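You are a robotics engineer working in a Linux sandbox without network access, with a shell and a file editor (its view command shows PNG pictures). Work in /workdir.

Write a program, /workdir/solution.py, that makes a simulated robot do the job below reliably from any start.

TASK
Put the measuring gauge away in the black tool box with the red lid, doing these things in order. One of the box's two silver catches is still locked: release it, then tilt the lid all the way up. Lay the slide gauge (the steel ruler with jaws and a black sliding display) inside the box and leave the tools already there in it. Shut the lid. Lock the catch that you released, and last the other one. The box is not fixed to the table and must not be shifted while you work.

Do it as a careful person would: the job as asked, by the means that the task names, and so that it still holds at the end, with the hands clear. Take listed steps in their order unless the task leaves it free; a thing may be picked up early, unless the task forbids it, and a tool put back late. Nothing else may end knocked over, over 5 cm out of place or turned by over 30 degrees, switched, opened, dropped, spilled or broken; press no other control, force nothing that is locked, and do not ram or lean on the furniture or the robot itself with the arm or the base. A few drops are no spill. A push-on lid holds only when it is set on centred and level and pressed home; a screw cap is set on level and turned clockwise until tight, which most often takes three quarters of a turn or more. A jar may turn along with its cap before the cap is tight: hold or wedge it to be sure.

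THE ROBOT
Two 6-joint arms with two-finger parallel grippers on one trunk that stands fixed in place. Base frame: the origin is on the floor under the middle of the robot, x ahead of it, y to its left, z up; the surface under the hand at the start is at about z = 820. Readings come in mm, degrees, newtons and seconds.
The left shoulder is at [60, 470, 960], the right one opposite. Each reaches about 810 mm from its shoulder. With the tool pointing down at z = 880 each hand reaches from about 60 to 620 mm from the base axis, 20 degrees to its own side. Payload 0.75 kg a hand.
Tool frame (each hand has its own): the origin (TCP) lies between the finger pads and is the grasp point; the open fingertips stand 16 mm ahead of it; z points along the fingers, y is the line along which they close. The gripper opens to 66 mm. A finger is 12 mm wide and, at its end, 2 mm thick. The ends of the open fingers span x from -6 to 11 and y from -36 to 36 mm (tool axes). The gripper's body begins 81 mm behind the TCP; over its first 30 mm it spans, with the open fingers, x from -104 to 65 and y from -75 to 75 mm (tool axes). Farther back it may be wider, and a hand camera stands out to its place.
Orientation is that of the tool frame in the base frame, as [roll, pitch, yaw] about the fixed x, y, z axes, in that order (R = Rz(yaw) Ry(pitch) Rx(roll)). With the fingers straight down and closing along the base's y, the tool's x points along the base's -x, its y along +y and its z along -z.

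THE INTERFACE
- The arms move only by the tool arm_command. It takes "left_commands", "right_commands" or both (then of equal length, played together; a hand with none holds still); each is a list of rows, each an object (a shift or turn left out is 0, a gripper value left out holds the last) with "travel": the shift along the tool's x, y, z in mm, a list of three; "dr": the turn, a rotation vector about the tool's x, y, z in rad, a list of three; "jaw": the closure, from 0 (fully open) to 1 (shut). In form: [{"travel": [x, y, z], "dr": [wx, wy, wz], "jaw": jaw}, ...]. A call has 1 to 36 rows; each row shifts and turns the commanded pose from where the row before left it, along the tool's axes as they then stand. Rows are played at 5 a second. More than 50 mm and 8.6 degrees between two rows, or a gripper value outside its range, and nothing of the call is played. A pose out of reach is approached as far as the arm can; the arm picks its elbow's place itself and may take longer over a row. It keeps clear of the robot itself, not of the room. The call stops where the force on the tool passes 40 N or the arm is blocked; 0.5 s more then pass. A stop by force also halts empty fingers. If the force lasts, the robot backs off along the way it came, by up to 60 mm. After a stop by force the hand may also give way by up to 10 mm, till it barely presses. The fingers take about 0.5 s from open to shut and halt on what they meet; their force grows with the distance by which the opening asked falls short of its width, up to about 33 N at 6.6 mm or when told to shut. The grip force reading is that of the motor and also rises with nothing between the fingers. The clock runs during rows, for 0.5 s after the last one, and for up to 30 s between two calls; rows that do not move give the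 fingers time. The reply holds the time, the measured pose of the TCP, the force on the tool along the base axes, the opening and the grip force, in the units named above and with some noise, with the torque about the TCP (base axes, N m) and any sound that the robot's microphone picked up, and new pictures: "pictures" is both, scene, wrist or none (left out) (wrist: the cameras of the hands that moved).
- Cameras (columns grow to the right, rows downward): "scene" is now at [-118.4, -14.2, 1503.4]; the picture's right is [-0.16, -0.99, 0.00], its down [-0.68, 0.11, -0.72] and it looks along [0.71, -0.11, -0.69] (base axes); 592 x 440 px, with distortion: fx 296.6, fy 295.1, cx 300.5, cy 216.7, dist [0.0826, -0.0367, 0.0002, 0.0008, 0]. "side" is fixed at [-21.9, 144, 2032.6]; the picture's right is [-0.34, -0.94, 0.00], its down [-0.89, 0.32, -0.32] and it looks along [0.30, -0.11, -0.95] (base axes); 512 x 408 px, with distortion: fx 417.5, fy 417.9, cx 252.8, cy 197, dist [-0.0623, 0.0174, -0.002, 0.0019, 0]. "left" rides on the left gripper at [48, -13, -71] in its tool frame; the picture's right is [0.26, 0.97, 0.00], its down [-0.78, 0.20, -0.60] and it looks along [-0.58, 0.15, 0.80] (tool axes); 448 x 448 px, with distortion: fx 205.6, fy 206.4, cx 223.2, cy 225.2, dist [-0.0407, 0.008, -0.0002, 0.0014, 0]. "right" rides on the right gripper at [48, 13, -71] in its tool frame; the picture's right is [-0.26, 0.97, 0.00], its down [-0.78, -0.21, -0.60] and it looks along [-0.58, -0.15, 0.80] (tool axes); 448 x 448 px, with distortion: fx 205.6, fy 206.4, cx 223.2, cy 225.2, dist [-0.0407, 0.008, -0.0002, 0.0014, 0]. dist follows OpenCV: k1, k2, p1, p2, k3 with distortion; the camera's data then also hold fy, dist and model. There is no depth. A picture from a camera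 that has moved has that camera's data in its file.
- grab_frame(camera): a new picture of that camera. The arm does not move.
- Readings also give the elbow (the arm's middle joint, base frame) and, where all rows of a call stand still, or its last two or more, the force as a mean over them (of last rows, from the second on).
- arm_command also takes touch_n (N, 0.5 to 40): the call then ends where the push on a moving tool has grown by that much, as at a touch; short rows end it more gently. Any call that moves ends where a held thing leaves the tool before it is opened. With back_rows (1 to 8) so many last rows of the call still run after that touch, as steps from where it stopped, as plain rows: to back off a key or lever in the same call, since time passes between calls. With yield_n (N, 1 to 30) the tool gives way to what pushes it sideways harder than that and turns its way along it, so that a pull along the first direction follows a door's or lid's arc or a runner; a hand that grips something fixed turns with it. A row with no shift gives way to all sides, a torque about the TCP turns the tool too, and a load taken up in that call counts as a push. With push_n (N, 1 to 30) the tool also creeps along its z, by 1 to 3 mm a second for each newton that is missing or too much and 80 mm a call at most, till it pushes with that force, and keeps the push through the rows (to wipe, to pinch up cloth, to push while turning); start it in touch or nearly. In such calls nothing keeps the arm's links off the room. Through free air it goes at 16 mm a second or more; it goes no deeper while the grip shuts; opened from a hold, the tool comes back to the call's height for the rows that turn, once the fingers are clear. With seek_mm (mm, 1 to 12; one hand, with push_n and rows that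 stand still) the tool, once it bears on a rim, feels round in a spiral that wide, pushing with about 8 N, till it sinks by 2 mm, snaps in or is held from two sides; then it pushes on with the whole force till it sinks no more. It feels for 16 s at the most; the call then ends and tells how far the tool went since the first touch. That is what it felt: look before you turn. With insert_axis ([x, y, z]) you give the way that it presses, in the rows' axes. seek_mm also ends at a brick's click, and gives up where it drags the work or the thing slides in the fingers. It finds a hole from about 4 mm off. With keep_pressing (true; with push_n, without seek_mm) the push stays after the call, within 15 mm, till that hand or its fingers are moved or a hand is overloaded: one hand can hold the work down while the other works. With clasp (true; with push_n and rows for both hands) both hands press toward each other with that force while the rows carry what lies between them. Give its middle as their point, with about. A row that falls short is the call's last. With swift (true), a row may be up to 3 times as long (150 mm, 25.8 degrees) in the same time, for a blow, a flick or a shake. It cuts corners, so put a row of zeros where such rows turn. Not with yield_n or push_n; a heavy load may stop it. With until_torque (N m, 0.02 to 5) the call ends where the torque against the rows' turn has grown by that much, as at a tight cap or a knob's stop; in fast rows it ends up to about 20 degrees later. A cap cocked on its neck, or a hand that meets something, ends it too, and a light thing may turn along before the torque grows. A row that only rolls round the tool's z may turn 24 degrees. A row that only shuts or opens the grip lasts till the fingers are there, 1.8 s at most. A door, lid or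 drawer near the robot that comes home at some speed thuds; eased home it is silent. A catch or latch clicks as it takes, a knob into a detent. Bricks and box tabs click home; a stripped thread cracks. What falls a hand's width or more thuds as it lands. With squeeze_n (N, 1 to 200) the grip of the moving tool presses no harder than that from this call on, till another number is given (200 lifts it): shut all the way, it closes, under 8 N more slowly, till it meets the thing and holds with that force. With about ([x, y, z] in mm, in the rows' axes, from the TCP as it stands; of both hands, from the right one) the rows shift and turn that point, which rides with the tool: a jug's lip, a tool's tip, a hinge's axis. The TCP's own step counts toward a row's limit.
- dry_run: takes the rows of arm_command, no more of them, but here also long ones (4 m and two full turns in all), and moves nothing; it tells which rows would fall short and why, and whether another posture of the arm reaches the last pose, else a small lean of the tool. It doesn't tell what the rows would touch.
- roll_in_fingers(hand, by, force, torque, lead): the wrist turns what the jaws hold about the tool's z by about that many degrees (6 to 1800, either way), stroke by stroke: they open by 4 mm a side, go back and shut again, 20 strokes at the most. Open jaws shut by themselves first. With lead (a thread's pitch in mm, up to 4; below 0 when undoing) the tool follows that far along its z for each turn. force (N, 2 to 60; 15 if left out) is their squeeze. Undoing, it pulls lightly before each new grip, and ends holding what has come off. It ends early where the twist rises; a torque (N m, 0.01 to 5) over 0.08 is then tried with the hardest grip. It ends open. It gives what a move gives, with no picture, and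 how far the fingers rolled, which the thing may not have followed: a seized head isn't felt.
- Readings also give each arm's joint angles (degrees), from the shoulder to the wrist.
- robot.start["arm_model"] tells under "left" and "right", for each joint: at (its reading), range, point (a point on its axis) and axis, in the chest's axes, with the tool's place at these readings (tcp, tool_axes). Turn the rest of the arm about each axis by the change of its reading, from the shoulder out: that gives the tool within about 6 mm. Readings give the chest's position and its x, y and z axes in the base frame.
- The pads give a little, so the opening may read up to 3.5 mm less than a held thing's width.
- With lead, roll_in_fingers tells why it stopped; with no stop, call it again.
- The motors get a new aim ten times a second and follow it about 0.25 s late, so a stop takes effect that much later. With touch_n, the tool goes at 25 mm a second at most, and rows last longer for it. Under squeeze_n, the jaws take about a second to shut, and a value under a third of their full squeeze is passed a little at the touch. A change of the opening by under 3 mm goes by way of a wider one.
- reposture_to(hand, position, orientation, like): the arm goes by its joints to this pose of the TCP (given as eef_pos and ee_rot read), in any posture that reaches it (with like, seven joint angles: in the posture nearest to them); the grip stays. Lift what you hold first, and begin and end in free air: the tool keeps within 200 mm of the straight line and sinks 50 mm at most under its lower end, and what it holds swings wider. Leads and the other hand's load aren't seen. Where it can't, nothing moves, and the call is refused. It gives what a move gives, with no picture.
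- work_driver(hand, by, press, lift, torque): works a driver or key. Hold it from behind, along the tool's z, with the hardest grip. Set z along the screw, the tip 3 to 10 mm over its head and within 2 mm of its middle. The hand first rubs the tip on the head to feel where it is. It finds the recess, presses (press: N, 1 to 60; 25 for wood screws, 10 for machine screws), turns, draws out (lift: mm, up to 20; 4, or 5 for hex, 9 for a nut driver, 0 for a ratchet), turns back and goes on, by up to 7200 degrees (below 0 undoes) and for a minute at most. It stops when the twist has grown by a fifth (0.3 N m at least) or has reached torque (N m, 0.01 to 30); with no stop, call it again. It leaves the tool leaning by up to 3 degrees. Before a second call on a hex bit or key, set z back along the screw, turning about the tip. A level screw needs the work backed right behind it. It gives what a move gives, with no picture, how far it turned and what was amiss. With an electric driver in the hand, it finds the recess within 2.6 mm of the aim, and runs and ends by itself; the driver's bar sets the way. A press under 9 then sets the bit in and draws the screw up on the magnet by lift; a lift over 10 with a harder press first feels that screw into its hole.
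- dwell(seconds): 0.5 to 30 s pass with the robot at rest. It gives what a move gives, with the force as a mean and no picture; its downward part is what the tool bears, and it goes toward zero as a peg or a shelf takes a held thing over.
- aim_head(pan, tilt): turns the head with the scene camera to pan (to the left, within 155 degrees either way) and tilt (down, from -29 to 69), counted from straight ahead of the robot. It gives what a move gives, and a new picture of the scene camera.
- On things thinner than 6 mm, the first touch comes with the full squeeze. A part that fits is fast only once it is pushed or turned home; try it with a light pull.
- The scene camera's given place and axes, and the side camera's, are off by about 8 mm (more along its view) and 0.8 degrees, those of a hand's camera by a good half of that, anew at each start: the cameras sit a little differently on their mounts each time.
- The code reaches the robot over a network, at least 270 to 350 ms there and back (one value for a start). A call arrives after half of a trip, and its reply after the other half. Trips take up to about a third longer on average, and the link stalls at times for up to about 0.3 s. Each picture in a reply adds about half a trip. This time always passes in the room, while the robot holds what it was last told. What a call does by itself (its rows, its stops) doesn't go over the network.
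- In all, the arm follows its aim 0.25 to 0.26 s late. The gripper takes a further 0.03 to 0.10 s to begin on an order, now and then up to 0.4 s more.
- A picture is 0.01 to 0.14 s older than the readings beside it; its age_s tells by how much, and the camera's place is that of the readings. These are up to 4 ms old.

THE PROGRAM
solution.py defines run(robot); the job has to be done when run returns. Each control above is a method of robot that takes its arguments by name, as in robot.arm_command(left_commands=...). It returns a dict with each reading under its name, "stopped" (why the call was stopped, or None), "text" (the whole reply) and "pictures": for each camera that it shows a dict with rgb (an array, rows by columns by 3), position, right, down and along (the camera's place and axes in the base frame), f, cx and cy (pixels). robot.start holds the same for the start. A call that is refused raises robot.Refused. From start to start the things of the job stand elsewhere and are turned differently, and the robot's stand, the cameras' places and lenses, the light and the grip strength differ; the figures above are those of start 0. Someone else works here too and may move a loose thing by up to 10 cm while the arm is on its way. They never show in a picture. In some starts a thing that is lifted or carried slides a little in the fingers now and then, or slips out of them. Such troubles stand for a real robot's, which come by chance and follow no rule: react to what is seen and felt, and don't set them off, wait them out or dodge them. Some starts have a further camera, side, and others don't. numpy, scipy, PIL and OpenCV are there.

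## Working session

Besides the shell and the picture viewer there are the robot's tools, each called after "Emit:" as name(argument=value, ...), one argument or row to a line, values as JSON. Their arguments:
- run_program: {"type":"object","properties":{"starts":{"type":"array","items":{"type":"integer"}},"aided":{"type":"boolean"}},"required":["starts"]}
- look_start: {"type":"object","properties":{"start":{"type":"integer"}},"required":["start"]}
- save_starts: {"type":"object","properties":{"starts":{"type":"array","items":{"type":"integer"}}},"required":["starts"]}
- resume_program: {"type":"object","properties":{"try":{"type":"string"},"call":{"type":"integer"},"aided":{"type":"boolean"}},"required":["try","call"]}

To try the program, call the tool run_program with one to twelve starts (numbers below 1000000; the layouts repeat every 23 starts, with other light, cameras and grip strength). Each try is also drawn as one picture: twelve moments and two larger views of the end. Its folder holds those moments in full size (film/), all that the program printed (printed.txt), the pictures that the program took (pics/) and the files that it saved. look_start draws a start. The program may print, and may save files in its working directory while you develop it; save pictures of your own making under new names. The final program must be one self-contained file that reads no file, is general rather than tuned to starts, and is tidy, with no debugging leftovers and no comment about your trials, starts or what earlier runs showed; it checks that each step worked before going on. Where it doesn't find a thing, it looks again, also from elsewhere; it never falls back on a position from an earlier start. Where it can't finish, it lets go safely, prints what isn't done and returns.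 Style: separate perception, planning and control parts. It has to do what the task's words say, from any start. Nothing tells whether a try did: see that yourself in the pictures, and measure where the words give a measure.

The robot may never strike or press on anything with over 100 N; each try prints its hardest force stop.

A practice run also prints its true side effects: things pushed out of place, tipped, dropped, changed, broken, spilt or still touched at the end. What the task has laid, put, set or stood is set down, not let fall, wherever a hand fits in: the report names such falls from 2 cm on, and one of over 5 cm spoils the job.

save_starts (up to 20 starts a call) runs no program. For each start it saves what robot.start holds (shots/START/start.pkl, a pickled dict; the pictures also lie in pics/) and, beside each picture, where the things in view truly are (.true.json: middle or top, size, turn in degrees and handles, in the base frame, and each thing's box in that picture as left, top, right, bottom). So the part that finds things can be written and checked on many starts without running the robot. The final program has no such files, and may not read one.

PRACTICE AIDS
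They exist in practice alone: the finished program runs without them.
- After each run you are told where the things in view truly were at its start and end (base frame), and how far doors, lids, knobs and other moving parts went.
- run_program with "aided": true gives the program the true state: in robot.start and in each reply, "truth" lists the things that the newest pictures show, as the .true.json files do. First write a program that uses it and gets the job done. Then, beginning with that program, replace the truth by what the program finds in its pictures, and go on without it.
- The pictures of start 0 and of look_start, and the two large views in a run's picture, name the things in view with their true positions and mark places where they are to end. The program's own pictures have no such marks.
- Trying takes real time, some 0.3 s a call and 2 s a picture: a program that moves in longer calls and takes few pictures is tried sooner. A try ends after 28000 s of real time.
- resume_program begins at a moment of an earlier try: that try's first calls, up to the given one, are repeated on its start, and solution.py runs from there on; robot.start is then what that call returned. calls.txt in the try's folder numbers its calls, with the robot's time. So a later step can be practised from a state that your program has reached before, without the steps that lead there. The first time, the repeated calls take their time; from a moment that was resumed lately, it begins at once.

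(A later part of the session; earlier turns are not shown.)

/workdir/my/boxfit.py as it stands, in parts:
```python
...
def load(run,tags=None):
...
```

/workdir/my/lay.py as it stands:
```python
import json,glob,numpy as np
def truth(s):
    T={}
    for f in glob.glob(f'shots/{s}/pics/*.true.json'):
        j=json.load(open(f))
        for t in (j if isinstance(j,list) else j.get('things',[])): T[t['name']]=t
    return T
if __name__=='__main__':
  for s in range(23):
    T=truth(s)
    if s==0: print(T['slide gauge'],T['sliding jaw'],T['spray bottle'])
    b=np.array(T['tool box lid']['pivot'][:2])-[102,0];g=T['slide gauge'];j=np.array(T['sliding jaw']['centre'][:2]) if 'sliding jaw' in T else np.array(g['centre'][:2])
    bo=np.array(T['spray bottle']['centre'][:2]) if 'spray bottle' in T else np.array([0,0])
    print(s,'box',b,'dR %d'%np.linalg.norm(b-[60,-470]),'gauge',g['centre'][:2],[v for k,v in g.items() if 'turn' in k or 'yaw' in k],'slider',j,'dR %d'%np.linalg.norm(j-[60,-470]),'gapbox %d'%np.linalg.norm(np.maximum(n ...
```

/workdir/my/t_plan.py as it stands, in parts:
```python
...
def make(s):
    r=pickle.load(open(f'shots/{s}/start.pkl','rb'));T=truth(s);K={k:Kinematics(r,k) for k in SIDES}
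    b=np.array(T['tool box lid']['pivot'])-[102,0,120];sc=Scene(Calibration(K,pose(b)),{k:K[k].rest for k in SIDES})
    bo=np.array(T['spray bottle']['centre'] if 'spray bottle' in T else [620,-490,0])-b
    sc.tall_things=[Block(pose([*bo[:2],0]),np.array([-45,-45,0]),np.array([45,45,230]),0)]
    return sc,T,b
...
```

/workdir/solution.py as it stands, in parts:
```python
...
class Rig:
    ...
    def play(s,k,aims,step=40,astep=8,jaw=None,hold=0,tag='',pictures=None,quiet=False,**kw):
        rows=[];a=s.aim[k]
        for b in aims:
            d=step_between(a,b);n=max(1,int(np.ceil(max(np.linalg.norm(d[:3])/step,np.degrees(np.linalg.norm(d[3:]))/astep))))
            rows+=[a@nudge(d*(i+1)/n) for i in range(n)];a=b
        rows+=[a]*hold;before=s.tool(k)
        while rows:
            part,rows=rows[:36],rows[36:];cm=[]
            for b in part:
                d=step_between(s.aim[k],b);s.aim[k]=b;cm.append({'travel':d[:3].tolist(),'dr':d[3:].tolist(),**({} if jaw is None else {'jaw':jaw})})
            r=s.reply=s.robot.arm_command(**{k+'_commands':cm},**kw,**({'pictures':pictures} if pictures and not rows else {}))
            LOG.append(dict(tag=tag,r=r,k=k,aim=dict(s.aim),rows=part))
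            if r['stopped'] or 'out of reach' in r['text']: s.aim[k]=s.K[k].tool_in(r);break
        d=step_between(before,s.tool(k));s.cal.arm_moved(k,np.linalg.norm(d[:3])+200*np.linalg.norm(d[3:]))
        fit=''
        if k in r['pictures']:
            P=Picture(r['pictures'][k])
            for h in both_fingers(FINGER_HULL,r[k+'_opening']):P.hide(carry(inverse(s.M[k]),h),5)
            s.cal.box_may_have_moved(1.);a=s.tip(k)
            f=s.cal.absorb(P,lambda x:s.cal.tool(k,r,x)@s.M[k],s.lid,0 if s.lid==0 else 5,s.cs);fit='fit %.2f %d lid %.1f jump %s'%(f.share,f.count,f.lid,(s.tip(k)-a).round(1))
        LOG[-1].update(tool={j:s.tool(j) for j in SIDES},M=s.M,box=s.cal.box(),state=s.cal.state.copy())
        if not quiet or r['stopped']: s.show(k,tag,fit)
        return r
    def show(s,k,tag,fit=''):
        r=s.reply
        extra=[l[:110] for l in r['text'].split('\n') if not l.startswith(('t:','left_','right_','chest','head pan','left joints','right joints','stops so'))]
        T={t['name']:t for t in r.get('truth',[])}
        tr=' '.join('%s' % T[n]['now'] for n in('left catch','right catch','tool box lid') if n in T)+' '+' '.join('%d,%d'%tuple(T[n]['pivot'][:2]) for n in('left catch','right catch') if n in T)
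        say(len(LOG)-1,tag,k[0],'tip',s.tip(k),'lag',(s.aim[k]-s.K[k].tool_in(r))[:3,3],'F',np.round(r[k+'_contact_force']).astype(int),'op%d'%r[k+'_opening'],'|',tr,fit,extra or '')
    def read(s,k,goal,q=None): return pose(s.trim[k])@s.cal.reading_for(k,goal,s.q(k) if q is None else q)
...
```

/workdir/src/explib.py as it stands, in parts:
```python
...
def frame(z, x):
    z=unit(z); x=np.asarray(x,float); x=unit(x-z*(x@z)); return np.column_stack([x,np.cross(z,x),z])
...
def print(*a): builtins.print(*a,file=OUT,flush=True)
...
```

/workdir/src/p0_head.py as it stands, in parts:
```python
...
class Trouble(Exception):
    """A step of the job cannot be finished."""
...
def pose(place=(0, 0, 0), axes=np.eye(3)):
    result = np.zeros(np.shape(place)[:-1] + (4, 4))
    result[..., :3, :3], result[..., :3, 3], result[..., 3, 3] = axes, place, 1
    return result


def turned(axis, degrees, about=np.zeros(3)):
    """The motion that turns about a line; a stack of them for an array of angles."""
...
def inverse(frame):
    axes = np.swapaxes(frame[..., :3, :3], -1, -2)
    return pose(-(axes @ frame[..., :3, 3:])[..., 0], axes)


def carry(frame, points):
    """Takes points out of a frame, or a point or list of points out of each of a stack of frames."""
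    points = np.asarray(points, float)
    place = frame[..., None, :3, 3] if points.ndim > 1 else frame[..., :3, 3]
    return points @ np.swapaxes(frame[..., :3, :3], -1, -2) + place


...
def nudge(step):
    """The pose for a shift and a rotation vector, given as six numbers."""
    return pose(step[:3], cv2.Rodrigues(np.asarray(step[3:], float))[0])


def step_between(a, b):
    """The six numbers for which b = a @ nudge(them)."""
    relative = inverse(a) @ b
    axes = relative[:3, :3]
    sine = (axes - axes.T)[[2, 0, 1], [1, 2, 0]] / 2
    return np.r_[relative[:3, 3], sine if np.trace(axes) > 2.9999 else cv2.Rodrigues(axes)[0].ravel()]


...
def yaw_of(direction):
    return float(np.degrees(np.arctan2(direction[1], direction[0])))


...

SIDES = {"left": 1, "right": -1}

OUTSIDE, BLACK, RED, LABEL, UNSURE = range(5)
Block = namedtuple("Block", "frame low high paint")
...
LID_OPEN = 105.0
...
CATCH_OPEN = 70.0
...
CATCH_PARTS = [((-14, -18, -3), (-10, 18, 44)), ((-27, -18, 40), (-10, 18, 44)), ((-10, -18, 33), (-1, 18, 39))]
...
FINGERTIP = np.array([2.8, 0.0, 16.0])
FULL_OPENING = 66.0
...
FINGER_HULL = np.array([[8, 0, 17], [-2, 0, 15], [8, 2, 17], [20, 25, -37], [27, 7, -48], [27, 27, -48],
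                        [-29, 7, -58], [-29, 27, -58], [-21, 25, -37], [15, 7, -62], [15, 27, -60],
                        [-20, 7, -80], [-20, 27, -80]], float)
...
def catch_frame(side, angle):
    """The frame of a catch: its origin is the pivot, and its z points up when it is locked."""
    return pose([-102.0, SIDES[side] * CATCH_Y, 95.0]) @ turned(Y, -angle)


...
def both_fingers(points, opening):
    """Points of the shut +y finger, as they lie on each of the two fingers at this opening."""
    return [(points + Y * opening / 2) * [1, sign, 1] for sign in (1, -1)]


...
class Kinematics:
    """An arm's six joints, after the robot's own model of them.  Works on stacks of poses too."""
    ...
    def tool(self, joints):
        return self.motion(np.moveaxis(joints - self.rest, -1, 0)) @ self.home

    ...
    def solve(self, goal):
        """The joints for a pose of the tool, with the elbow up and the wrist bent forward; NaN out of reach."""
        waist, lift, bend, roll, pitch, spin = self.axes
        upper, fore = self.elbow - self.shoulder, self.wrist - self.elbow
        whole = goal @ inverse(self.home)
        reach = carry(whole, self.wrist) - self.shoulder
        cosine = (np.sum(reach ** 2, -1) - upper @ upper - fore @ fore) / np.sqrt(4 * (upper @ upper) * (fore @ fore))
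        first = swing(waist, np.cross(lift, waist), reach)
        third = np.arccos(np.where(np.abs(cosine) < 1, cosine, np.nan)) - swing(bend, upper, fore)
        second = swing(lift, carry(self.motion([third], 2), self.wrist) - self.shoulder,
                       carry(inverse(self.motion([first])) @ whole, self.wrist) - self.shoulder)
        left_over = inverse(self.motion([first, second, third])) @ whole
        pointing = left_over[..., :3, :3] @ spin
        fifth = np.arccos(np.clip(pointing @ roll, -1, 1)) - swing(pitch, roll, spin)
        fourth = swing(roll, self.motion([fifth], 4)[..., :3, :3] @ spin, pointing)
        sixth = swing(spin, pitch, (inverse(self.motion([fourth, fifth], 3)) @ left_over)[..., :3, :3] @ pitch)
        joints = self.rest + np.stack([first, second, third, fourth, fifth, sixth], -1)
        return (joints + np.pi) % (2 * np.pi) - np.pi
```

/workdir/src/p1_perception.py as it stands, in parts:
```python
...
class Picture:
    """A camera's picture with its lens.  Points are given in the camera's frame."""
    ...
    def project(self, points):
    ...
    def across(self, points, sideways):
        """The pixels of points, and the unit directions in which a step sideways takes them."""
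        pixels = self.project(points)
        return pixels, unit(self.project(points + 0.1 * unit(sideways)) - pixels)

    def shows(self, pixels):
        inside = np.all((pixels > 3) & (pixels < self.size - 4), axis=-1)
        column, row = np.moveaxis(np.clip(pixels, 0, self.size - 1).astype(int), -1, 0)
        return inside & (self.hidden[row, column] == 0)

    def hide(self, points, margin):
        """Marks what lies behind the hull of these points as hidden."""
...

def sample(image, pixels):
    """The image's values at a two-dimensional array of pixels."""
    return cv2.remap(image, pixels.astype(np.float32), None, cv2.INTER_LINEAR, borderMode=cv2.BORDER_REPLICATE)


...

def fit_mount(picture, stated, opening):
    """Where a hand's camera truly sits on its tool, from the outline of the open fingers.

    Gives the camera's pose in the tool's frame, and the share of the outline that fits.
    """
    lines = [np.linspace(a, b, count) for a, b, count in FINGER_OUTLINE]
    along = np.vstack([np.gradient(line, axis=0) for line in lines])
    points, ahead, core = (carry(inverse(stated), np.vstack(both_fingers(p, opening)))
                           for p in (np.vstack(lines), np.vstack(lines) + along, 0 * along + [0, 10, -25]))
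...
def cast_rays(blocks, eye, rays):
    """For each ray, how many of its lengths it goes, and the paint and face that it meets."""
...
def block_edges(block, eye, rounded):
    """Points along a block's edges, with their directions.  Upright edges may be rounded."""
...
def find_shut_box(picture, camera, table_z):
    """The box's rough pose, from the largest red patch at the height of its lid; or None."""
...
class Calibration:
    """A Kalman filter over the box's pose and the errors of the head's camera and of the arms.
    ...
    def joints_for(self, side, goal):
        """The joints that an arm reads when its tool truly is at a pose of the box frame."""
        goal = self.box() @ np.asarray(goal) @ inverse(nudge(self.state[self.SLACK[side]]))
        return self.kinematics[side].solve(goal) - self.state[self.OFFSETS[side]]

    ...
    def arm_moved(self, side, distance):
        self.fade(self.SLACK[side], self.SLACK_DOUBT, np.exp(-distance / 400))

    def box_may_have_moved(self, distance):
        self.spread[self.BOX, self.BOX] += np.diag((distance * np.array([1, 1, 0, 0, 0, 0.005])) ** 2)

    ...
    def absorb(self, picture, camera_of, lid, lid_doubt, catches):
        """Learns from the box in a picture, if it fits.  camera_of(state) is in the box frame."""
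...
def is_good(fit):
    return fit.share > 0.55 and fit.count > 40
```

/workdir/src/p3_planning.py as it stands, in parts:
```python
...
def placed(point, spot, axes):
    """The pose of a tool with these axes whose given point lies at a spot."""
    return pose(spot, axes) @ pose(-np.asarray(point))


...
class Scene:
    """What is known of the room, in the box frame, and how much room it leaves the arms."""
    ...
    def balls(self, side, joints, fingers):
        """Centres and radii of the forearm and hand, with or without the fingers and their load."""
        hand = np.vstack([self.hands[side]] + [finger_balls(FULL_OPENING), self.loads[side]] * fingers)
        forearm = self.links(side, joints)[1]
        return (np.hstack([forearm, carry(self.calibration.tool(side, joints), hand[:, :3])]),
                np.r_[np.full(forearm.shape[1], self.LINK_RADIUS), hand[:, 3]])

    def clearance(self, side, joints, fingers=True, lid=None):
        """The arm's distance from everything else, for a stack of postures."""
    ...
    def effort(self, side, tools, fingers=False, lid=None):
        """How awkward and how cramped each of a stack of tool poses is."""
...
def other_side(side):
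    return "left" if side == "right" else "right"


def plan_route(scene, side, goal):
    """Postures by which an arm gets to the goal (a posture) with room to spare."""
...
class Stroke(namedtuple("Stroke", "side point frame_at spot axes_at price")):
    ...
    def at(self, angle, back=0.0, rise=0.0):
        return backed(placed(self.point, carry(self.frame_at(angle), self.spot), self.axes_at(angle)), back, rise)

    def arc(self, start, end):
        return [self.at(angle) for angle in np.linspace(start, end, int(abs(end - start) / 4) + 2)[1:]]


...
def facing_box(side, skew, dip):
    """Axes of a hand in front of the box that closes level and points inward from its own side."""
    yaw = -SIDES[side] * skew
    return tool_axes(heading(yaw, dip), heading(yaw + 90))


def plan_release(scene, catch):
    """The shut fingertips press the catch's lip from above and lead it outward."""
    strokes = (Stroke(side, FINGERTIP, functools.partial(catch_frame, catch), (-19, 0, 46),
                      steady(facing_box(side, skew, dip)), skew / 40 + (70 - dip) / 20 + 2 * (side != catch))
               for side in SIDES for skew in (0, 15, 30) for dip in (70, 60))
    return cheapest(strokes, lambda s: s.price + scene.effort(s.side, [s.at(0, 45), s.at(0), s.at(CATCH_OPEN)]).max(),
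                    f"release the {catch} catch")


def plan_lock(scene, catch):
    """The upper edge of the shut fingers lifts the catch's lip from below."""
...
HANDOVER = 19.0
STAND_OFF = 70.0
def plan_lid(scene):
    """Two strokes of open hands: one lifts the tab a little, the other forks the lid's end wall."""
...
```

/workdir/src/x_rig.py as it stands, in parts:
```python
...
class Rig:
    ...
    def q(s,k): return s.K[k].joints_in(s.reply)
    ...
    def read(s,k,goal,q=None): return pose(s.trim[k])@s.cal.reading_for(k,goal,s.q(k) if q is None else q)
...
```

```bash
cd /workdir && cat > my/t2.py <<'EOF'
exec(open('my/t_plan.py').read().split("if __name__")[0])
sc,T,b=make(0);sc.catches={'left':70,'right':70}
e0=Scene.effort
seen=set()
def eff(self,side,tools,fingers=False,lid=None):
    c=e0(self,side,tools,fingers,lid);q=self.calibration.joints_for(side,tools)
    if len(seen)<34: seen.add(len(seen));print(side,round(lid),np.degrees(q[0]).round(),c.round(1),self.clearance(side,np.nan_to_num(q),False,lid).round())
    return c
Scene.effort=eff
try: plan_lid(sc)
except Trouble as e: print(e)
EOF
OMP_NUM_THREADS=1 timeout 500 python3 my/t2.py
```

```text
left 0 [ -92. -141.  104.  104.   89.  -54.] [inf inf] [-66. -63.]
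left 19 [ -94. -130.  100.  106.   90.  -61.] [inf inf] [-48. -45.]
left 0 [ -92. -141.  105.  105.   89.  125.] [inf inf] [-66. -65.]
left 19 [ -94. -130.  101.  106.   90.  118.] [inf inf] [-50. -47.]
left 0 [ -94. -144.  112.  114.   85.  -61.] [inf inf] [-55. -55.]
left 19 [ -95. -133.  109.  116.   87.  -68.] [inf inf] [-62. -61.]
left 0 [ -94. -145.  114.  115.   85.  118.] [inf inf] [-53. -53.]
left 19 [ -96. -133.  110.  117.   88.  111.] [inf inf] [-63. -63.]
left 0 [ -96. -147.  120.  126.   82.  -68.] [inf inf] [-56. -56.]
left 19 [ -98. -135.  116.  129.   86.  -75.] [inf inf] [-63. -62.]
left 0 [ -97. -148.  121.  127.   82.  111.] [inf inf] [-57. -58.]
left 19 [ -99. -135.  117.  130.   86.  104.] [inf inf] [-61. -61.]
left 0 [-101. -150.  126.  140.   80.  -75.] [inf inf] [-62. -64.]
left 19 [-103. -136.  122.  143.   86.  -81.] [inf inf] [-56. -57.]
left 0 [-101. -150.  127.  141.   80.  104.] [inf inf] [-63. -64.]
left 19 [-104. -136.  122.  144.   87.   98.] [inf inf] [-55. -57.]
right 19 [ 20.  12. 128. 105.  78. -33.] [0. 0.] [ 49. 116.]
right 48 [ 17.  11. 114. 100.  76.  11.] [0. 0.] [49. 49.]
right 76 [14. 20. 95. 96. 77. 51.] [0. 0.] [49. 49.]
right 105 [12. 35. 73. 94. 79. 87.] [ 0. inf] [46. -2.]
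right 19 [ 20.  12. 128. 105.  78. -33.] [0. 0.] [ 49. 116.]
right 48 [ 18.   9. 118. 104.  72.   9.] [0. 0.] [47. 47.]
right 76 [ 15.  15. 103. 102.  68.  46.] [0. 0.] [48. 48.]
right 105 [ 14.  26.  88. 103.  64.  79.] [0. 0.] [51. 53.]
right 19 [ 20.  12. 128. 105.  78. -33.] [0. 0.] [ 49. 116.]
right 48 [ 19.   6. 121. 108.  68.   6.] [0. 0.] [45. 45.]
right 76 [ 18.  10. 109. 111.  58.  39.] [0. 0.] [46. 46.]
right 105 [ 18.  20.  98. 117.  49.  69.] [0. 0.] [39. 97.]
right 19 [ 26.   4. 140. 130.  65. -45.] [0. 0.] [ 35. 105.]
right 48 [ 20.   5. 123. 112.  65.   4.] [0. 0.] [43. 43.]
right 76 [ 15.  17. 100. 100.  71.  48.] [0. 0.] [49. 49.]
right 105 [12. 35. 73. 94. 79. 87.] [ 0. inf] [46. -2.]
right 19 [ 26.   4. 140. 130.  65. -45.] [0. 0.] [ 35. 105.]
right 48 [ 21.   3. 126. 117.  60.   0.] [0. 0.] [40. 40.]
no hand has reach and room to move the lid
```

```bash
cd /workdir && cat > my/t2.py <<'EOF'
exec(open('my/t_plan.py').read().split("if __name__")[0])
sc,T,b=make(0)
for k in SIDES:
  K=sc.calibration.kinematics[k];print(K.axes.round(3),K.points)
  for q in ([-92,27,104,104,89,-54],[76,6,81,-20,90,75],[-76,6,81,20,90,-75]):
    q=np.radians(q);print(np.degrees(K.solve(K.tool(q))).round(1),K.tool(q)[:3,3])
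EOF
OMP_NUM_THREADS=1 timeout 500 python3 my/t2.py
```

```text
[[ 0.     0.    -1.   ]
 [-0.002  1.     0.   ]
 [-0.002  1.     0.   ]
 [-0.949 -0.002 -0.317]
 [-0.002  1.     0.   ]
 [ 0.008  0.     1.   ]] [[  60.   470.1  911.9]
 [  60.   470.1  959.9]
 [  17.5  470.  1262.8]
 [ 207.2  470.4 1326.1]
 [ 302.   470.5 1357.8]
 [ 301.2  470.5 1253. ]]
[  88.  -141.1  104.   -92.    76.1   40.3] [ 237.91202175  926.70076836 1037.57727155]
[-104.   -97.5   81.   132.5  152.4   30.9] [ 223.12089829   98.46861091 1080.26993323]
[ 104.   -97.4   81.  -132.5  152.4  -30.9] [ 223.16576697  841.71013082 1080.30963158]
[[ 0.     0.     1.   ]
 [-0.001  1.     0.   ]
 [-0.001  1.     0.   ]
 [ 0.948  0.001  0.318]
 [-0.     1.    -0.001]
 [-0.006 -0.001 -1.   ]] [[  60.  -469.9  911.8]
 [  60.  -469.9  959.9]
 [  17.4 -469.9 1262.8]
 [ 207.1 -469.8 1326.3]
 [ 301.9 -469.7 1358. ]
 [ 301.2 -469.8 1253.3]]
[-92.  27. 104. 104.  89. -54.] [ 237.93921787 -926.49594889 1037.57108696]
[ 76.   6.  81. -20.  90.  75.] [ 223.09243957  -98.31133788 1080.28568893]
[-76.   6.  81.  20.  90. -75.] [ 223.22618392 -841.43884415 1080.32473857]
```

```bash
cd /workdir && sed -i 's/first = swing(waist, np.cross(lift, waist), reach)/first = swing(waist, upper + fore, reach)/' src/p0_head.py && OMP_NUM_THREADS=1 timeout 500 python3 my/t_plan.py
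```

```text
9.852583440375651e-05 0.007349961587578946
0 [390.  20.] rel l[103,-20,66,75] 0.0 lift r[104,-100,67,-139] 0.0 fork l[131,100,82,-33] l[75,92,83,86] 0.0 [np.float64(0.0), np.float64(0.0)] lock l[136,-99,63,152] 0.0 r[128,-97,63,147] 0.0 0.7s
1 [460.  93.] rel l[110,-18,60,60] 0.0 lift l[127,-116,61,-125] 0.0 fork r[107,108,71,-25] r[55,97,56,94] 0.25 [np.float64(0.0), np.float64(0.0)] lock l[149,-121,59,162] 0.0 r[109,-100,55,137] 0.0 1.0s
2 [510.  30.] rel l[91,-17,64,58] 0.0 lift r[95,-108,54,-141] 0.0 fork l[103,95,84,-21] l[64,101,53,90] 0.5 [np.float64(0.0), np.float64(0.0)] lock l[133,-122,53,155] 0.0 r[121,-113,51,146] 0.0 0.9s
3 [364. -30.] rel l[94,-20,70,80] 0.0 lift r[116,-99,70,-134] 0.0 fork l[133,108,76,-35] l[81,95,77,84] 0.0 [np.float64(0.0), np.float64(0.0)] lock l[125,-92,65,146] 0.0 r[138,-94,66,153] 0.0 1.1s
5 [369.  70.] rel l[115,-21,64,76] 0.0 lift l[125,-101,70,-130] 0.0 fork r[128,113,72,-35] r[76,96,73,85] 0.0 [np.float64(0.0), np.float64(0.0)] lock l[147,-96,66,158] 0.0 r[116,-91,64,140] 0.0 1.0s
10 [435.  70.] rel l[109,-19,62,65] 0.0 lift r[88,-100,62,-146] 0.0 fork l[122,92,88,-29] l[59,90,88,94] 0.0 [np.float64(0.0), np.float64(0.0)] lock l[146,-112,60,159] 0.0 r[116,-99,58,141] 0.0 0.9s
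12 [460. -86.] rel l[68,-19,76,68] 0.0 lift r[126,-115,61,-126] 0.0 fork l[107,107,71,-25] l[56,97,57,93] 0.25 [np.float64(0.0), np.float64(0.0)] lock l[111,-100,56,138] 0.0 r[148,-120,59,162] 0.0 0.9s
15 [460. 178.] rel l[122,-16,56,48] 0.0 lift l[144,-125,61,-117] 0.0 fork r[95,113,62,-23] r[53,105,30,89] 0.5 [np.float64(0.0), np.float64(0.1)] lock l[159,-117,63,167] 0.5 r[86,-90,56,123] 0.0 0.7s
17 [460.  57.] rel l[103,-19,62,63] 0.0 lift r[91,-102,59,-144] 0.0 fork l[116,93,87,-26] l[68,95,72,89] 0.25 [np.float64(0.0), np.float64(0.0)] lock l[142,-116,58,158] 0.0 r[118,-103,56,143] 0.0 1.0s
21 [428. -30.] rel l[88,-19,69,71] 0.0 lift r[115,-107,64,-133] 0.0 fork l[120,104,77,-29] l[57,92,78,94] 0.0 [np.float64(0.0), np.float64(0.0)] lock l[125,-102,59,146] 0.0 r[138,-107,60,154] 0.0 1.1s
```

```bash
cd /workdir && cat > src/p2_things.py <<'EOF'
# ======================================================================================
# Perception: catches, gauge, and what stands in the way
# ======================================================================================

def measure_catch(picture, camera, side):
    """The angle at which a catch's edges fit the picture best, and how well they do (0 to 1)."""
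    eye, angles, scores = camera[:3, 3], np.arange(0, CATCH_OPEN + 1, 2), []
    for angle in angles:
        blocks = [Block(catch_frame(side, angle), np.array(low, float), np.array(high, float), UNSURE)
                  for low, high in CATCH_PARTS]
        points, along = map(np.vstack, zip(*(block_edges(block, eye, rounded=False) for block in blocks)))
        pixels, tangents = picture.across(carry(inverse(camera), points), along @ camera[:3, :3])
        seen = (cast_rays(blocks, eye, points - eye)[0] > 0.995) & picture.shows(pixels)
        normals = (tangents[:, ::-1] * [1, -1])[:, None]
        colours = np.log(sample(picture.colour, pixels[:, None] + np.arange(-2, 3)[:, None] * 0.8 * normals) + 20)
        contrast = np.linalg.norm(colours[:, 2:] - colours[:, :-2], axis=-1).max(1)
        scores.append(np.sum(np.tanh(contrast / 0.7) * seen) / (seen.sum() + 8))
    return angles[np.argmax(scores)], max(scores)


EOF
cat > my/t_cat.py <<'EOF'
import pickle,time,sys
exec(''.join(open(f'src/{f}.py').read() for f in('p0_head','p1_perception','p2_things')))
for run in sys.argv[1:]:
    L=pickle.load(open(f'runs/{run}/log.pkl','rb'))
    for i,e in enumerate(L):
        r=e['r']
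        for k in SIDES:
            if k not in r['pictures'] or 'tool' not in e:continue
            P=Picture(r['pictures'][k]);M=e['M'][k];T={t['name']:t for t in r['truth']}
            for h in both_fingers(FINGER_HULL,r[k+'_opening']):P.hide(carry(inverse(M),h),5)
            cam=e['tool'][k]@M
            print(i,k[0],e['tag'],cam[:3,3].round(),int(r[k+'_opening']),[(c[0],T[c+' catch']['now'],'%d %.2f'%measure_catch(P,cam,c)) for c in SIDES if c+' catch' in T])
EOF
OMP_NUM_THREADS=1 timeout 500 python3 my/t_cat.py 006_start0 007_start0
```

```text
1 l view [-242.   64.  312.] 65 [('l', 0.1, '0 0.75'), ('r', 70.0, '70 0.49')]
2 l view [-218.   98.  222.] 65 [('l', 0.1, '0 0.64'), ('r', 70.0, '0 0.00')]
9 l settle4 [-200.   99.  214.] 0 [('l', 0.1, '0 0.64'), ('r', 70.0, '0 0.00')]
13 l press [-199.   97.  209.] 0 [('l', 0.1, '0 0.59'), ('r', 70.0, '0 0.00')]
17 l press [-204.   97.  200.] 0 [('l', 20.3, '20 0.63'), ('r', 70.0, '0 0.00')]
22 l  [-231.   98.  219.] 65 [('l', 46.7, '46 0.50'), ('r', 70.0, '0 0.00')]
25 r view [-262.  -69.  292.] 65 [('l', 46.7, '44 0.34'), ('r', 70.0, '70 0.61')]
26 r view [-270.  -95.  167.] 65 [('l', 46.7, '0 0.00'), ('r', 70.0, '70 0.68')]
28 r view [-252. -192.  100.] 65 [('l', 46.7, '70 0.57'), ('r', 70.0, '70 0.54')]
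29 r view [-240. -189.   33.] 65 [('l', 46.7, '48 0.67'), ('r', 70.0, '70 0.54')]
1 l view [-243.   63.  312.] 65 [('l', 0.1, '0 0.75'), ('r', 70.0, '70 0.50')]
2 l view [-218.   97.  231.] 65 [('l', 0.1, '0 0.67'), ('r', 70.0, '0 0.00')]
7 l settle2 [-198.  101.  207.] 0 [('l', 6.4, '6 0.64'), ('r', 70.0, '0 0.00')]
12 l rel [-222.  100.  186.] 0 [('l', 42.5, '42 0.72'), ('r', 70.0, '0 0.00')]
15 l rel [-229.   99.  166.] 0 [('l', 70.0, '70 0.56'), ('r', 70.0, '0 0.00')]
16 l  [-254.   98.  217.] 0 [('l', 70.0, '70 0.58'), ('r', 70.0, '0 0.00')]
19 r view [-248.  -69.  315.] 65 [('l', 70.0, '68 0.48'), ('r', 70.0, '70 0.66')]
20 r view [-283. -158.  126.] 65 [('l', 70.0, '70 0.59'), ('r', 70.0, '70 0.64')]
21 r view [-273. -148.   57.] 65 [('l', 70.0, '68 0.53'), ('r', 70.0, '66 0.59')]
25 r under [-243. -137.   50.] 0 [('l', 70.0, '70 0.45'), ('r', 70.0, '0 0.00')]
29 r lock [-241. -138.   80.] 0 [('l', 70.0, '70 0.44'), ('r', 36.7, '32 0.65')]
32 r lock [-230. -137.  101.] 0 [('l', 70.0, '70 0.46'), ('r', 10.7, '6 0.46')]
35 r lock [-224. -136.  108.] 0 [('l', 70.0, '70 0.40'), ('r', -0.0, '0 0.54')]
37 r lock [-221. -138.  109.] 0 [('l', 70.0, '68 0.36'), ('r', -0.0, '54 0.11')]
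38 r  [-270. -146.  125.] 0 [('l', 70.0, '70 0.58'), ('r', 0.0, '0 0.59')]
39 r view [-241.  -95.  256.] 65 [('l', 70.0, '0 0.00'), ('r', 0.0, '0 0.70')]
44 r settle2 [-200.  -95.  206.] 0 [('l', 70.0, '0 0.00'), ('r', 12.6, '12 0.61')]
49 r rel [-223.  -94.  188.] 0 [('l', 70.0, '0 0.00'), ('r', 42.2, '42 0.68')]
52 r rel [-233.  -93.  164.] 0 [('l', 70.0, '0 0.00'), ('r', 70.0, '70 0.42')]
53 r  [-251.  -92.  219.] 0 [('l', 70.0, '0 0.00'), ('r', 70.0, '48 0.73')]
54 r view [-269.  -53.  145.] 65 [('l', 70.0, '70 0.58'), ('r', 70.0, '70 0.55')]
58 r settle1 [-233.  -42.   80.] 0 [('l', 70.0, '70 0.49'), ('r', 70.0, '70 0.38')]
60 r under [-206.  -29.   85.] 0 [('l', 70.0, '70 0.49'), ('r', 70.0, '24 0.15')]
71 r lid [-171.  -29.  209.] 0 [('l', 70.0, '0 0.00'), ('r', 70.0, '0 0.00')]
90 r  [-75. -53. 305.] 0 [('l', 70.0, '0 0.00'), ('r', 70.0, '0 0.00')]
91 r view [ -52. -153.  285.] 65 [('l', 70.0, '0 0.00'), ('r', 70.0, '62 0.51')]
92 r  [-50. -78. 224.] 65 [('l', 70.0, '0 0.00'), ('r', 70.0, '0 0.00')]
```

```bash
cd /workdir && cat > src/p4_control.py <<'EOF'
# ======================================================================================
# Control
# ======================================================================================

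# Paces, in mm to a row of a command.
BRISK, STEADY, GENTLE = 25.0, 10.0, 4.0
OPEN, SHUT = 0.0, 1.0


class Stopped(Trouble):
    """The robot ended a move early."""


def size_of(step, pace):
    """How many rows a step takes at this pace."""
    return max(np.linalg.norm(step[:3]) / pace, np.degrees(np.linalg.norm(step[3:])) / min(6.0, pace / 2))


class Servo:
    """Turns one arm's postures into rows.  Each joint's command leads it by as much as it is seen to lag."""

    # The usual lead of a joint that turns up, and of one that turns down.
    USUAL_LEAD = np.radians([[0.15, 0.0, 0.25, 0.1, 0.1, 0.1], [-0.15, -1.4, -0.7, -0.1, -0.35, -0.1]])
    MOST_LEARNED = np.radians(1.5)
    DEAD_BAND = np.radians(0.06)

    def __init__(self, side, kinematics, reply):
        self.side, self.kinematics = side, kinematics
        self.learned = np.zeros((2, 6))
        self.falling = np.zeros(6, bool)
        self.start_over(reply)

    def read(self, reply):
        roll, pitch, yaw = reply[self.side + "_ee_rot"]
        self.reading = pose(reply[self.side + "_eef_pos"]) @ turned(Z, yaw) @ turned(Y, pitch) @ turned(X, roll)
        self.joints = self.kinematics.solve(self.reading)

    def start_over(self, reply):
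        self.read(reply)
        self.aim, self.wanted = self.reading, self.joints

    def waypoints(self, postures, pace):
        """One posture for each row, on the way through the given ones."""
        result = []
        for start, end in zip([self.wanted, *postures], postures):
            tools = self.kinematics.tool(np.linspace(start, end, 7))
            count = 6 * max(size_of(step_between(a, b), pace) for a, b in zip(tools, tools[1:]))
            result.extend(np.linspace(start, end, int(count) + 2)[1:])
        return result

    def rows_to(self, joints):
        turning = np.abs(joints - self.wanted) > self.DEAD_BAND
        self.falling = np.where(turning, joints < self.wanted, self.falling)
        self.wanted = np.where(turning | ((joints < self.wanted) == self.falling), joints, self.wanted)
        start, self.aim = self.aim, self.kinematics.tool(joints + np.choose(self.falling, self.USUAL_LEAD + self.learned))
        whole = step_between(start, self.aim)
        parts = int(max(np.linalg.norm(whole[:3]) / 45, np.linalg.norm(whole[3:]) / 0.14)) + 1
        aims = [start @ nudge(whole * part / parts) for part in range(parts + 1)]
        return [{"travel": step[:3].tolist(), "dr": step[3:].tolist()} for step in map(step_between, aims, aims[1:])]

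    def learn(self):
        """Takes up how far the joints fell short in a free move."""
        share = np.where([~self.falling, self.falling], 0.8, 0.3)
        self.learned = np.clip(self.learned + share * (self.wanted - self.joints), -self.MOST_LEARNED, self.MOST_LEARNED)
        self.wanted = self.joints


class Rig:
    """The robot, moved and read in the box frame."""

    ROWS_IN_A_CALL = 36
    STILL = {"travel": [0.0, 0.0, 0.0]}

    def __init__(self, robot):
        self.robot, self.reply = robot, robot.start
        self.kinematics = {side: Kinematics(robot.start, side) for side in SIDES}
        self.servos = {side: Servo(side, self.kinematics[side], robot.start) for side in SIDES}
        self.mounts = {side: [] for side in SIDES}
        self.head = robot.start["head pan, tilt"]
        self.calibration = Calibration(self.kinematics, self.search_box())
        self.scene = Scene(self.calibration, {side: servo.joints for side, servo in self.servos.items()})
        self.sounds = []
        for side in SIDES:
            self.learn_mount(side, robot.start)
        self.head_view(self.reply)

    def tool(self, side):
        return self.calibration.tool(side, self.servos[side].joints)

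    def opening(self, side):
        return self.reply[side + "_opening"]

    def take(self, reply):
        self.reply = reply
        self.sounds.append(str(reply.get("heard")))
        for side, servo in self.servos.items():
            before = servo.reading
            servo.read(reply)
            step = step_between(before, servo.reading)
            self.calibration.arm_moved(side, np.linalg.norm(step[:3]) + 200 * np.linalg.norm(step[3:]))
            self.scene.joints[side] = servo.joints

    def send(self, side, rows, **options):
        self.take(self.robot.arm_command(**{side + "_commands": rows}, **options))
        if self.reply["stopped"] or "out of reach" in self.reply["text"]:
            self.servos[side].start_over(self.reply)
            raise Stopped(f"the {side} arm was stopped: {self.reply['stopped'] or 'out of reach'}")

    def play(self, side, postures, pace, pressing=False):
        servo, rows = self.servos[side], []
        for joints in servo.waypoints(postures, pace):
            if len(rows) > self.ROWS_IN_A_CALL - 4:
                self.send(side, rows)
                rows = []
            rows += servo.rows_to(joints)
        self.send(side, rows)
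        if not pressing:
            servo.learn()

    def move(self, side, tools, pace=STEADY, pressing=False):
        """Moves a tool through poses on straight lines."""
        path = []
        for start, end in zip([self.tool(side), *tools], tools):
            step = step_between(start, end)
            path += [start @ nudge(step * part) for part in np.linspace(0, 1, int(size_of(step, BRISK)) + 2)[1:]]
        postures = self.calibration.joints_for(side, path)
        if not np.all(np.abs(np.diff([self.servos[side].joints, *postures], axis=0)) < 1):
            raise Trouble(f"the {side} arm cannot follow a path")
        self.play(side, postures, pace, pressing)

    def settle(self, side, tool, tolerance=1.5):
        """Corrects a tool in free air until its fingertips are where a pose puts them."""
        for _ in range(4):
            if np.linalg.norm(carry(self.tool(side), FINGERTIP) - carry(tool, FINGERTIP)) < tolerance:
                break
            self.move(side, [tool], GENTLE)

    def travel(self, side, tool):
        self.travel_to_posture(side, self.calibration.joints_for(side, tool))

    def park(self, side):
        self.travel_to_posture(side, self.kinematics[side].rest)

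    def travel_to_posture(self, side, joints):
        try:
            self.play(side, plan_route(self.scene, side, joints), BRISK)
        except Stopped:
            if len(self.scene.loads[side]):
                raise
            self.play(side, plan_route(self.scene, side, joints), STEADY)

    def grip(self, side, jaw):
        self.send(side, [{"jaw": jaw}, self.STILL, self.STILL])

    def search_box(self):
        pan, tilt = self.head
        for turn in (0, 30, -30, 60, -60):
            if turn:
                self.reply = self.robot.aim_head(pan=pan + turn, tilt=tilt)
            picture = Picture(self.reply["pictures"]["scene"])
            box = find_shut_box(picture, picture.stated_pose, TABLE_Z)
            if box is not None:
                return box
        raise Trouble("the tool box is nowhere to be seen")

    def learn_mount(self, side, reply):
        picture = Picture(reply["pictures"][side])
        stated = inverse(self.servos[side].reading) @ picture.stated_pose
        self.mounts[side].append(fit_mount(picture, stated, reply[side + "_opening"]))

    def mount(self, side):
        """The pose of a hand's camera on its tool: the fit that the other good fits agree with best."""
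        poses, shares = map(np.array, zip(*self.mounts[side]))
        return poses[np.argmax((cdist(poses[:, :3, 3], poses[:, :3, 3]) < 1.5) @ shares ** 6 + shares)]

    def hide_arm(self, picture, camera, side):
        centres, radii = self.scene.balls(side, self.servos[side].joints[None], fingers=True)
        picture.hide_balls(carry(inverse(camera), centres[0]), radii + 8)

    def head_view(self, reply, lid_doubt=0.0):
        picture = Picture(reply["pictures"]["scene"])
        return self.view(picture, functools.partial(self.calibration.head_camera, picture.stated_pose), SIDES, lid_doubt)

    def look_with_head(self, spot, lid_doubt=0.0):
        x, y, z = carry(self.calibration.box(), spot) - self.robot.start["pictures"]["scene"]["position"]
        self.take(self.robot.aim_head(pan=yaw_of((x, y)), tilt=min(yaw_of((np.hypot(x, y), -z)), 65.0)))
        return self.head_view(self.reply, lid_doubt)

    def look(self, side, lid_doubt=0.0):
        """A picture by a hand's camera, from which the calibration learns."""
        self.send(side, [self.STILL], pictures="wrist")
        if self.opening(side) > FULL_OPENING - 3 and sum(share > 0.8 for _, share in self.mounts[side]) < 3:
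            self.learn_mount(side, self.reply)
        picture, mount = Picture(self.reply["pictures"][side]), self.mount(side)
        for hull in both_fingers(FINGER_HULL, self.opening(side)):
            picture.hide(carry(inverse(mount), hull), 5)
        return self.view(picture, lambda state=None: self.calibration.tool(side, self.servos[side].joints, state) @ mount,
                         [other_side(side)], lid_doubt)

    def view(self, picture, camera_of, arms_in_view, lid_doubt):
        for side in arms_in_view:
            self.hide_arm(picture, camera_of(), side)
        fit = self.calibration.absorb(picture, camera_of, self.scene.lid, lid_doubt, self.scene.catches)
        return View(picture, camera_of(), fit)


View = namedtuple("View", "picture camera fit")


EOF
cat > src/p5_job.py <<'EOF'
# ======================================================================================
# The job
# ======================================================================================

LOCKED_BELOW, RELEASED_ABOVE = 5.0, 45.0
ATTEMPTS = 3


class Job:
    def __init__(self, robot):
        self.rig = Rig(robot)
        self.scene = self.rig.scene

    def inspect_catch(self, catch):
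        """Looks at a catch from above, and gives its angle."""
        self.scene.catches[catch] = None
        for side, tool in catch_lookouts(self.scene, catch):
            self.rig.travel(side, tool)
            if self.rig.opening(side) < FULL_OPENING - 3:
                self.rig.grip(side, OPEN)
            view = self.rig.look(side)
            angle, score = measure_catch(view.picture, view.camera, catch)
            if is_good(view.fit) and score > 0.4:
                self.scene.catches[catch] = angle
                return angle
        raise Trouble(f"the {catch} catch cannot be made out")

    def release_catch(self, catch):
        rig = self.rig
        for _ in range(ATTEMPTS):
            stroke, angle = plan_release(self.scene, catch), self.scene.catches[catch]
            side = stroke.side
            rig.travel(side, stroke.at(0, 45))
            rig.grip(side, SHUT)
            rig.move(side, [stroke.at(angle, rise=14)])
            rig.look(side)
            rig.move(side, [stroke.at(angle, rise=6)], GENTLE)
            for start, end in itertools.pairwise(np.linspace(angle, CATCH_OPEN - 3, 5)):
                rig.move(side, [stroke.at(start)] * (start == angle) + stroke.arc(start, end), GENTLE)
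            rig.move(side, [pose(-25 * X) @ stroke.at(CATCH_OPEN, rise=15), stroke.at(CATCH_OPEN, 80)])
            rig.calibration.box_may_have_moved(2)
            if self.inspect_catch(catch) > RELEASED_ABOVE:
                return
        raise Trouble(f"the {catch} catch does not open")

    def lock_catch(self, catch):
        rig = self.rig
        for attempt in range(ATTEMPTS):
            stroke = plan_lock(self.scene, catch)
            side = stroke.side
            rig.travel(side, stroke.at(80, 50))
            rig.look(side)
            rig.grip(side, SHUT)
            rig.move(side, [pose(-22 * X) @ stroke.at(80)])
            rig.settle(side, pose(-22 * X) @ stroke.at(80))
            rig.move(side, [stroke.at(80), stroke.at(70)], GENTLE)
            rig.sounds.clear()
            for start, end in itertools.pairwise([70, 55, 40, 26, 17, *range(12, -4 - 3 * attempt, -3)]):
                rig.move(side, stroke.arc(start, end), GENTLE)
                if end < 20 and any("click" in sound for sound in rig.sounds):
                    break
            rig.move(side, [pose(-40 * X) @ stroke.at(10)])
            rig.calibration.box_may_have_moved(2)
            self.scene.catches[catch] = None
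            if self.inspect_catch(catch) < LOCKED_BELOW:
                return
        raise Trouble(f"the {catch} catch does not lock")

    def lid_seen_by(self, side):
        fit = self.rig.look(side, lid_doubt=3).fit
        if is_good(fit):
            self.scene.lid = fit.lid
        return self.scene.lid

    def engage(self, stroke, angle):
        """Slides the open fingers round the lid from their place of waiting."""
        rig, side = self.rig, stroke.side
        rig.move(side, [stroke.at(angle, 45)])
        rig.look(side, lid_doubt=2 * (self.scene.lid > 0))
        rig.move(side, [stroke.at(angle, 38)], GENTLE)
        rig.settle(side, stroke.at(angle, 38), 2.5)
        rig.move(side, [stroke.at(angle, 8)], GENTLE * 1.5)
        rig.move(side, [stroke.at(angle)], GENTLE)

    def swing_lid(self, stroke, start, end):
        for a, b in itertools.pairwise(np.linspace(start, end, int(abs(end - start) / 15) + 3)):
            self.rig.move(stroke.side, stroke.arc(a, b), GENTLE * 1.5)

    def open_lid(self):
        rig = self.rig
        lifter, fork = plan_lid(self.scene)
        rig.travel(fork.side, fork.at(HANDOVER, STAND_OFF))
        rig.look(fork.side)
        rig.travel(lifter.side, lifter.at(-3, STAND_OFF))
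        rig.look(lifter.side)
        self.engage(lifter, -3)
        self.swing_lid(lifter, -3, HANDOVER)
        self.scene.lid = HANDOVER
        angle = self.lid_seen_by(fork.side)
        self.engage(fork, angle)
        self.swing_lid(lifter, HANDOVER, HANDOVER - 7)
        rig.move(lifter.side, [lifter.at(HANDOVER - 7, STAND_OFF)])
        self.swing_lid(fork, angle, LID_OPEN)
        self.scene.lid = LID_OPEN
        rig.move(fork.side, [fork.at(LID_OPEN, STAND_OFF)])
        rig.calibration.box_may_have_moved(2)
        self.lid_seen_by(fork.side)
        for side in SIDES:
            rig.park(side)

    def shut_lid(self):
        rig = self.rig
        lifter, fork = plan_lid(self.scene)
        rig.travel(fork.side, fork.at(LID_OPEN, STAND_OFF))
        angle = self.lid_seen_by(fork.side)
        rig.travel(lifter.side, lifter.at(HANDOVER - 7, STAND_OFF))
        self.engage(fork, angle)
        self.swing_lid(fork, angle, HANDOVER)
        self.scene.lid = HANDOVER - 4
        angle = self.lid_seen_by(lifter.side)
        self.engage(lifter, angle - 3)
        self.swing_lid(lifter, angle - 3, angle + 4)
        rig.move(fork.side, [fork.at(HANDOVER, STAND_OFF)])
        self.swing_lid(lifter, angle + 4, -3)
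        self.scene.lid = 0.0
        rig.move(lifter.side, [lifter.at(-3, STAND_OFF)])
        rig.calibration.box_may_have_moved(2)
        for side in SIDES:
            rig.park(side)


EOF
python3 - <<'EOF'
s=open('/workdir/src/p0_head.py').read()
s=s.replace('SIDES = {"left": 1, "right": -1}\n','SIDES = {"left": 1, "right": -1}\nTABLE_Z = 820.0\n')
open('/workdir/src/p0_head.py','w').write(s)
s=open('/workdir/src/p1_perception.py').read()
s=s.replace('''

def sample(image''','''
    def hide_balls(self, centres, radii):
        ahead = centres[:, 2] > radii
        for pixel, radius in zip(self.project(centres[ahead]), self.focal[0] * radii[ahead] / centres[ahead, 2]):
            cv2.circle(self.hidden, (int(pixel[0]), int(pixel[1])), int(radius) + 1, 1, -1)


def sample(image''')
s=s.replace('''    return fit.share > 0.55 and fit.count > 40

''','''    return fit.share > 0.55 and fit.count > 40


''') if not s.endswith('\n\n\n') else s
open('/workdir/src/p1_perception.py','w').write(s)
s=open('/workdir/src/p3_planning.py').read()
s=s.replace('''def plan_release(''','''def catch_lookouts(scene, catch):
    """Hands and poses from which to look down on a catch, the best first."""
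    for x, y, z in ((-170, 80, 250), (-150, 105, 205), (-200, 60, 290)):
        tools = [placed(FINGERTIP, (x, SIDES[catch] * y, z), facing_box(catch, skew, dip))
                 for dip in (70, 60) for skew in (0, 20, 40)]
        cost = scene.effort(catch, tools, fingers=True) + 0.3 * np.arange(len(tools))
        if np.isfinite(cost).any():
            yield catch, tools[cost.argmin()]


def plan_release(''')
open('/workdir/src/p3_planning.py','w').write(s)
EOF
cat > src/x_log.py <<'EOF'
import pickle,builtins,sys,time,traceback
LOG=[];OUT=open('out.txt','w');NCALL=[0]
def fm(x):
    if isinstance(x,np.ndarray): return str(np.round(x,1).tolist()).replace(' ','')
    return round(float(x),2) if isinstance(x,(float,np.floating)) else x
def say(*a): builtins.print(*map(fm,a),file=OUT,flush=True)
def where():
    st=[f for f in traceback.extract_stack() if f.name not in('where','_take','_view','send','play','_play','run','_run','<module>','travel_to_posture','<lambda>') and 'solution' in f.filename]
    return '>'.join(f.name for f in st[-3:])
TR={}
def truthline(r):
    for t in r.get('truth',[]):TR[t['name']]=t
    if 'truth' not in r: return ''
    T={t['name']:t for t in r['truth']}
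    return ' '.join('%s%s'%(n[0],T[n]['now']) for n in('left catch','right catch','tool box lid') if n in T)+' '+' '.join('%d,%d'%tuple(T[n]['pivot'][:2]) for n in('left catch','right catch') if n in T)
_take0=Rig.take
def _take(self,reply):
    NCALL[0]+=1;_take0(self,reply)
    if reply.get('heard') or reply['stopped']: say('   !!',NCALL[0],reply.get('heard'),reply['stopped'])
    extra=[l[:150] for l in reply['text'].split('\n') if l and not l.startswith(('t:','left_','right_','chest','head pan','left joints','right joints','stops so','heard'))]
    if extra: say('   ??',extra)
Rig.take=_take
_play0=Rig.play
def _play(self,side,postures,pace,pressing=False):
    _play0(self,side,postures,pace,pressing);s=self.servos[side]
    tip=carry(self.tool(side),FINGERTIP);want=carry(self.calibration.tool(side,postures[-1]),FINGERTIP)
    LOG.append(dict(n=NCALL[0],kind='move',side=side,q=s.joints,want=postures[-1],cmd=s.kinematics.solve(s.aim),falling=s.falling,tool=self.tool(side),truth=self.reply.get('truth'),where=where()))
    say(NCALL[0],where(),side[0],tip.round().astype(int),'e',tip-want,'F',np.round(self.reply[side+'_contact_force']).astype(int),truthline(self.reply))
Rig.play=_play
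_view0=Rig.view
def _view(self,picture,camera_of,arms,lid_doubt):
    side=other_side(arms[0]) if len(arms)==1 else None
    a=carry(self.tool(side),FINGERTIP) if side else camera_of()[:3,3];c0=camera_of();cal0=(self.calibration.state.copy(),self.calibration.spread.copy())
    v=_view0(self,picture,camera_of,arms,lid_doubt)
    b=carry(self.tool(side),FINGERTIP) if side else camera_of()[:3,3]
    LOG.append(dict(n=NCALL[0],kind='view',side=side,pic=self.reply['pictures'][side or 'scene'],hidden=np.packbits(picture.hidden),camera=v.camera,camera0=c0,cal0=cal0,first_box=self.calibration.first_box,joints=dict(self.scene.joints),mount=self.mount(side) if side else None,opening=self.opening(side) if side else 0,fit=tuple(v.fit),lid=self.scene.lid,lid_doubt=lid_doubt,catches=dict(self.scene.catches),box=self.calibration.box(),tool=self.tool(side) if side else None,truth=self.reply.get('truth'),where=where()))
    say(NCALL[0],where(),'VIEW',(side or 'h')[0],'fit %.2f %d lid %.1f jump'%(v.fit.share,v.fit.count,v.fit.lid),b-a,'box',self.calibration.box()[:2,3],'%.1f'%yaw_of(self.calibration.box()[:3,0]))
    return v
Rig.view=_view
def traced(name,show):
    f=globals()[name]
    def g(*a,**k):
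        r=f(*a,**k);say('   ',name,*show(r));return r
    globals()[name]=g
traced('measure_catch',lambda r:r)
traced('fit_mount',lambda r:(r[0][:3,3],r[1]))
_run=run
def run(robot):
    t=time.process_time();LOG.append(dict(kind='start',n=0,start={k:v for k,v in robot.start.items() if k!='pictures'}))
    try:_run(robot)
    except Exception: say(traceback.format_exc());raise
    finally: say('cpu',time.process_time()-t);pickle.dump(LOG,open('log.pkl','wb'))
EOF
cat > src/e6.py <<'EOF'
def run(robot):
    j=Job(robot)
    j.inspect_catch('right');j.rig.park('right');j.inspect_catch('left');j.release_catch('left')
    j.open_lid();j.rig.look_with_head([0,-100,0],3);j.shut_lid();j.lock_catch('left');j.rig.park('left');j.lock_catch('right');j.rig.park('right')
EOF
cat > mk.sh <<'EOF'
#!/bin/sh
cd /workdir; cat src/p0_head.py src/p1_perception.py src/p2_things.py src/p3_planning.py src/p4_control.py src/p5_job.py "$@" > solution.py; python3 -m py_compile solution.py
EOF
chmod +x mk.sh; ./mk.sh src/e6.py src/x_log.py; python3 --version
```

```text
Python 3.13.15
```

Emit:
run_program(
  starts=[2],
  aided=true,
)

```text
start 2: the program crashed; ended at 29 s after 10 calls; force stops 0; side effects: none; picture: runs/008_start2/film.png
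truly, at the start (base frame, mm): left catch middle [396.0, 140.0, 938.0], turned to 0.1 degrees (shut 0.0, open 70.0); tool box lid middle [508.0, 30.0, 978.0], turned to -0.0 degrees (shut 0.0, open 105.0); slide gauge middle [345.0, -483.0, 826.0], turned -120.0 degrees; right catch middle [382.0, -80.0, 912.0], turned to 70.0 degrees (shut 0.0, open 70.0); sliding jaw middle [390.0, -439.0, 828.0], slid to 0.0 (shut 0.0, open 125.0); spray bottle trigger middle [680.0, -569.0, 1000.0], turned to -0.0 degrees (shut 0.0, open 20.0)
truly, at the end (base frame, mm): left catch middle [396.0, 140.0, 938.0], turned to 0.1 degrees (shut 0.0, open 70.0); tool box lid middle [508.0, 30.0, 978.0], turned to -0.0 degrees (shut 0.0, open 105.0); slide gauge middle [345.0, -483.0, 826.0], turned -120.0 degrees; right catch middle [382.0, -80.0, 912.0], turned to 70.0 degrees (shut 0.0, open 70.0); tool box middle [509.0, 30.0, 882.0], turned -90.0 degrees; sliding jaw middle [390.0, -439.0, 828.0], slid to 0.0 (shut 0.0, open 125.0); thru axle middle [710.0, 283.0, 864.0], turned -41.0 degrees; red rebound knob middle [687.0, 361.0, 839.0], turned to 0.0 degrees (shut 0.0, open 180.0); spray bottle trigger middle [680.0, -569.0, 1000.0], turned to -0.0 degrees (shut 0.0, open 20.0)
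truly, parts that move: left catch turns from 0 (shut) to 70 (open) degrees: 0.1 at the start, 0.1 to 0.1 on the way, 0.1 at the end; tool box lid turns from 0 (shut) to 105 (open) degrees: -0 at the start, -0 to -0 on the way, -0 at the end; right catch turns from 0 (shut) to 70 (open) degrees: 70 at the start, 70 to 70 on the way, 70 at the end; sliding jaw slides from 0 (shut) to 125 (open) mm: 0 at the start, 0 to 0 on the way, 0 at the end; spray bottle trigger turns from 0 (shut) to 20 (open) degrees: -0 at the start, -0 to -0 on the way, -0 at the end; red rebound knob turns from 0 (shut) to 180 (open) degrees: 0 at the start, 0 to 0 on the way, 0 at the end
Traceback (most recent call last):
  File "solution.py", line 1242, in run
    try:_run(robot)
        ~~~~^^^^^^^
  File "solution.py", line 1191, in run
    j.inspect_catch('right');j.rig.park('right');j.inspect_catch('left');j.release_catch('left')
                                                                         ~~~~~~~~~~~~~~~^^^^^^^^
  File "solution.py", line 1096, in release_catch
    rig.move(side, [stroke.at(start)] * (start == angle) + stroke.arc(start, end), GENTLE)
                   ~~~~~~~~~~~~~~~~~~~^~~~~~~~~~~~~~~~~~
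TypeError: can't multiply sequence by non-int of type 'numpy.bool'
```

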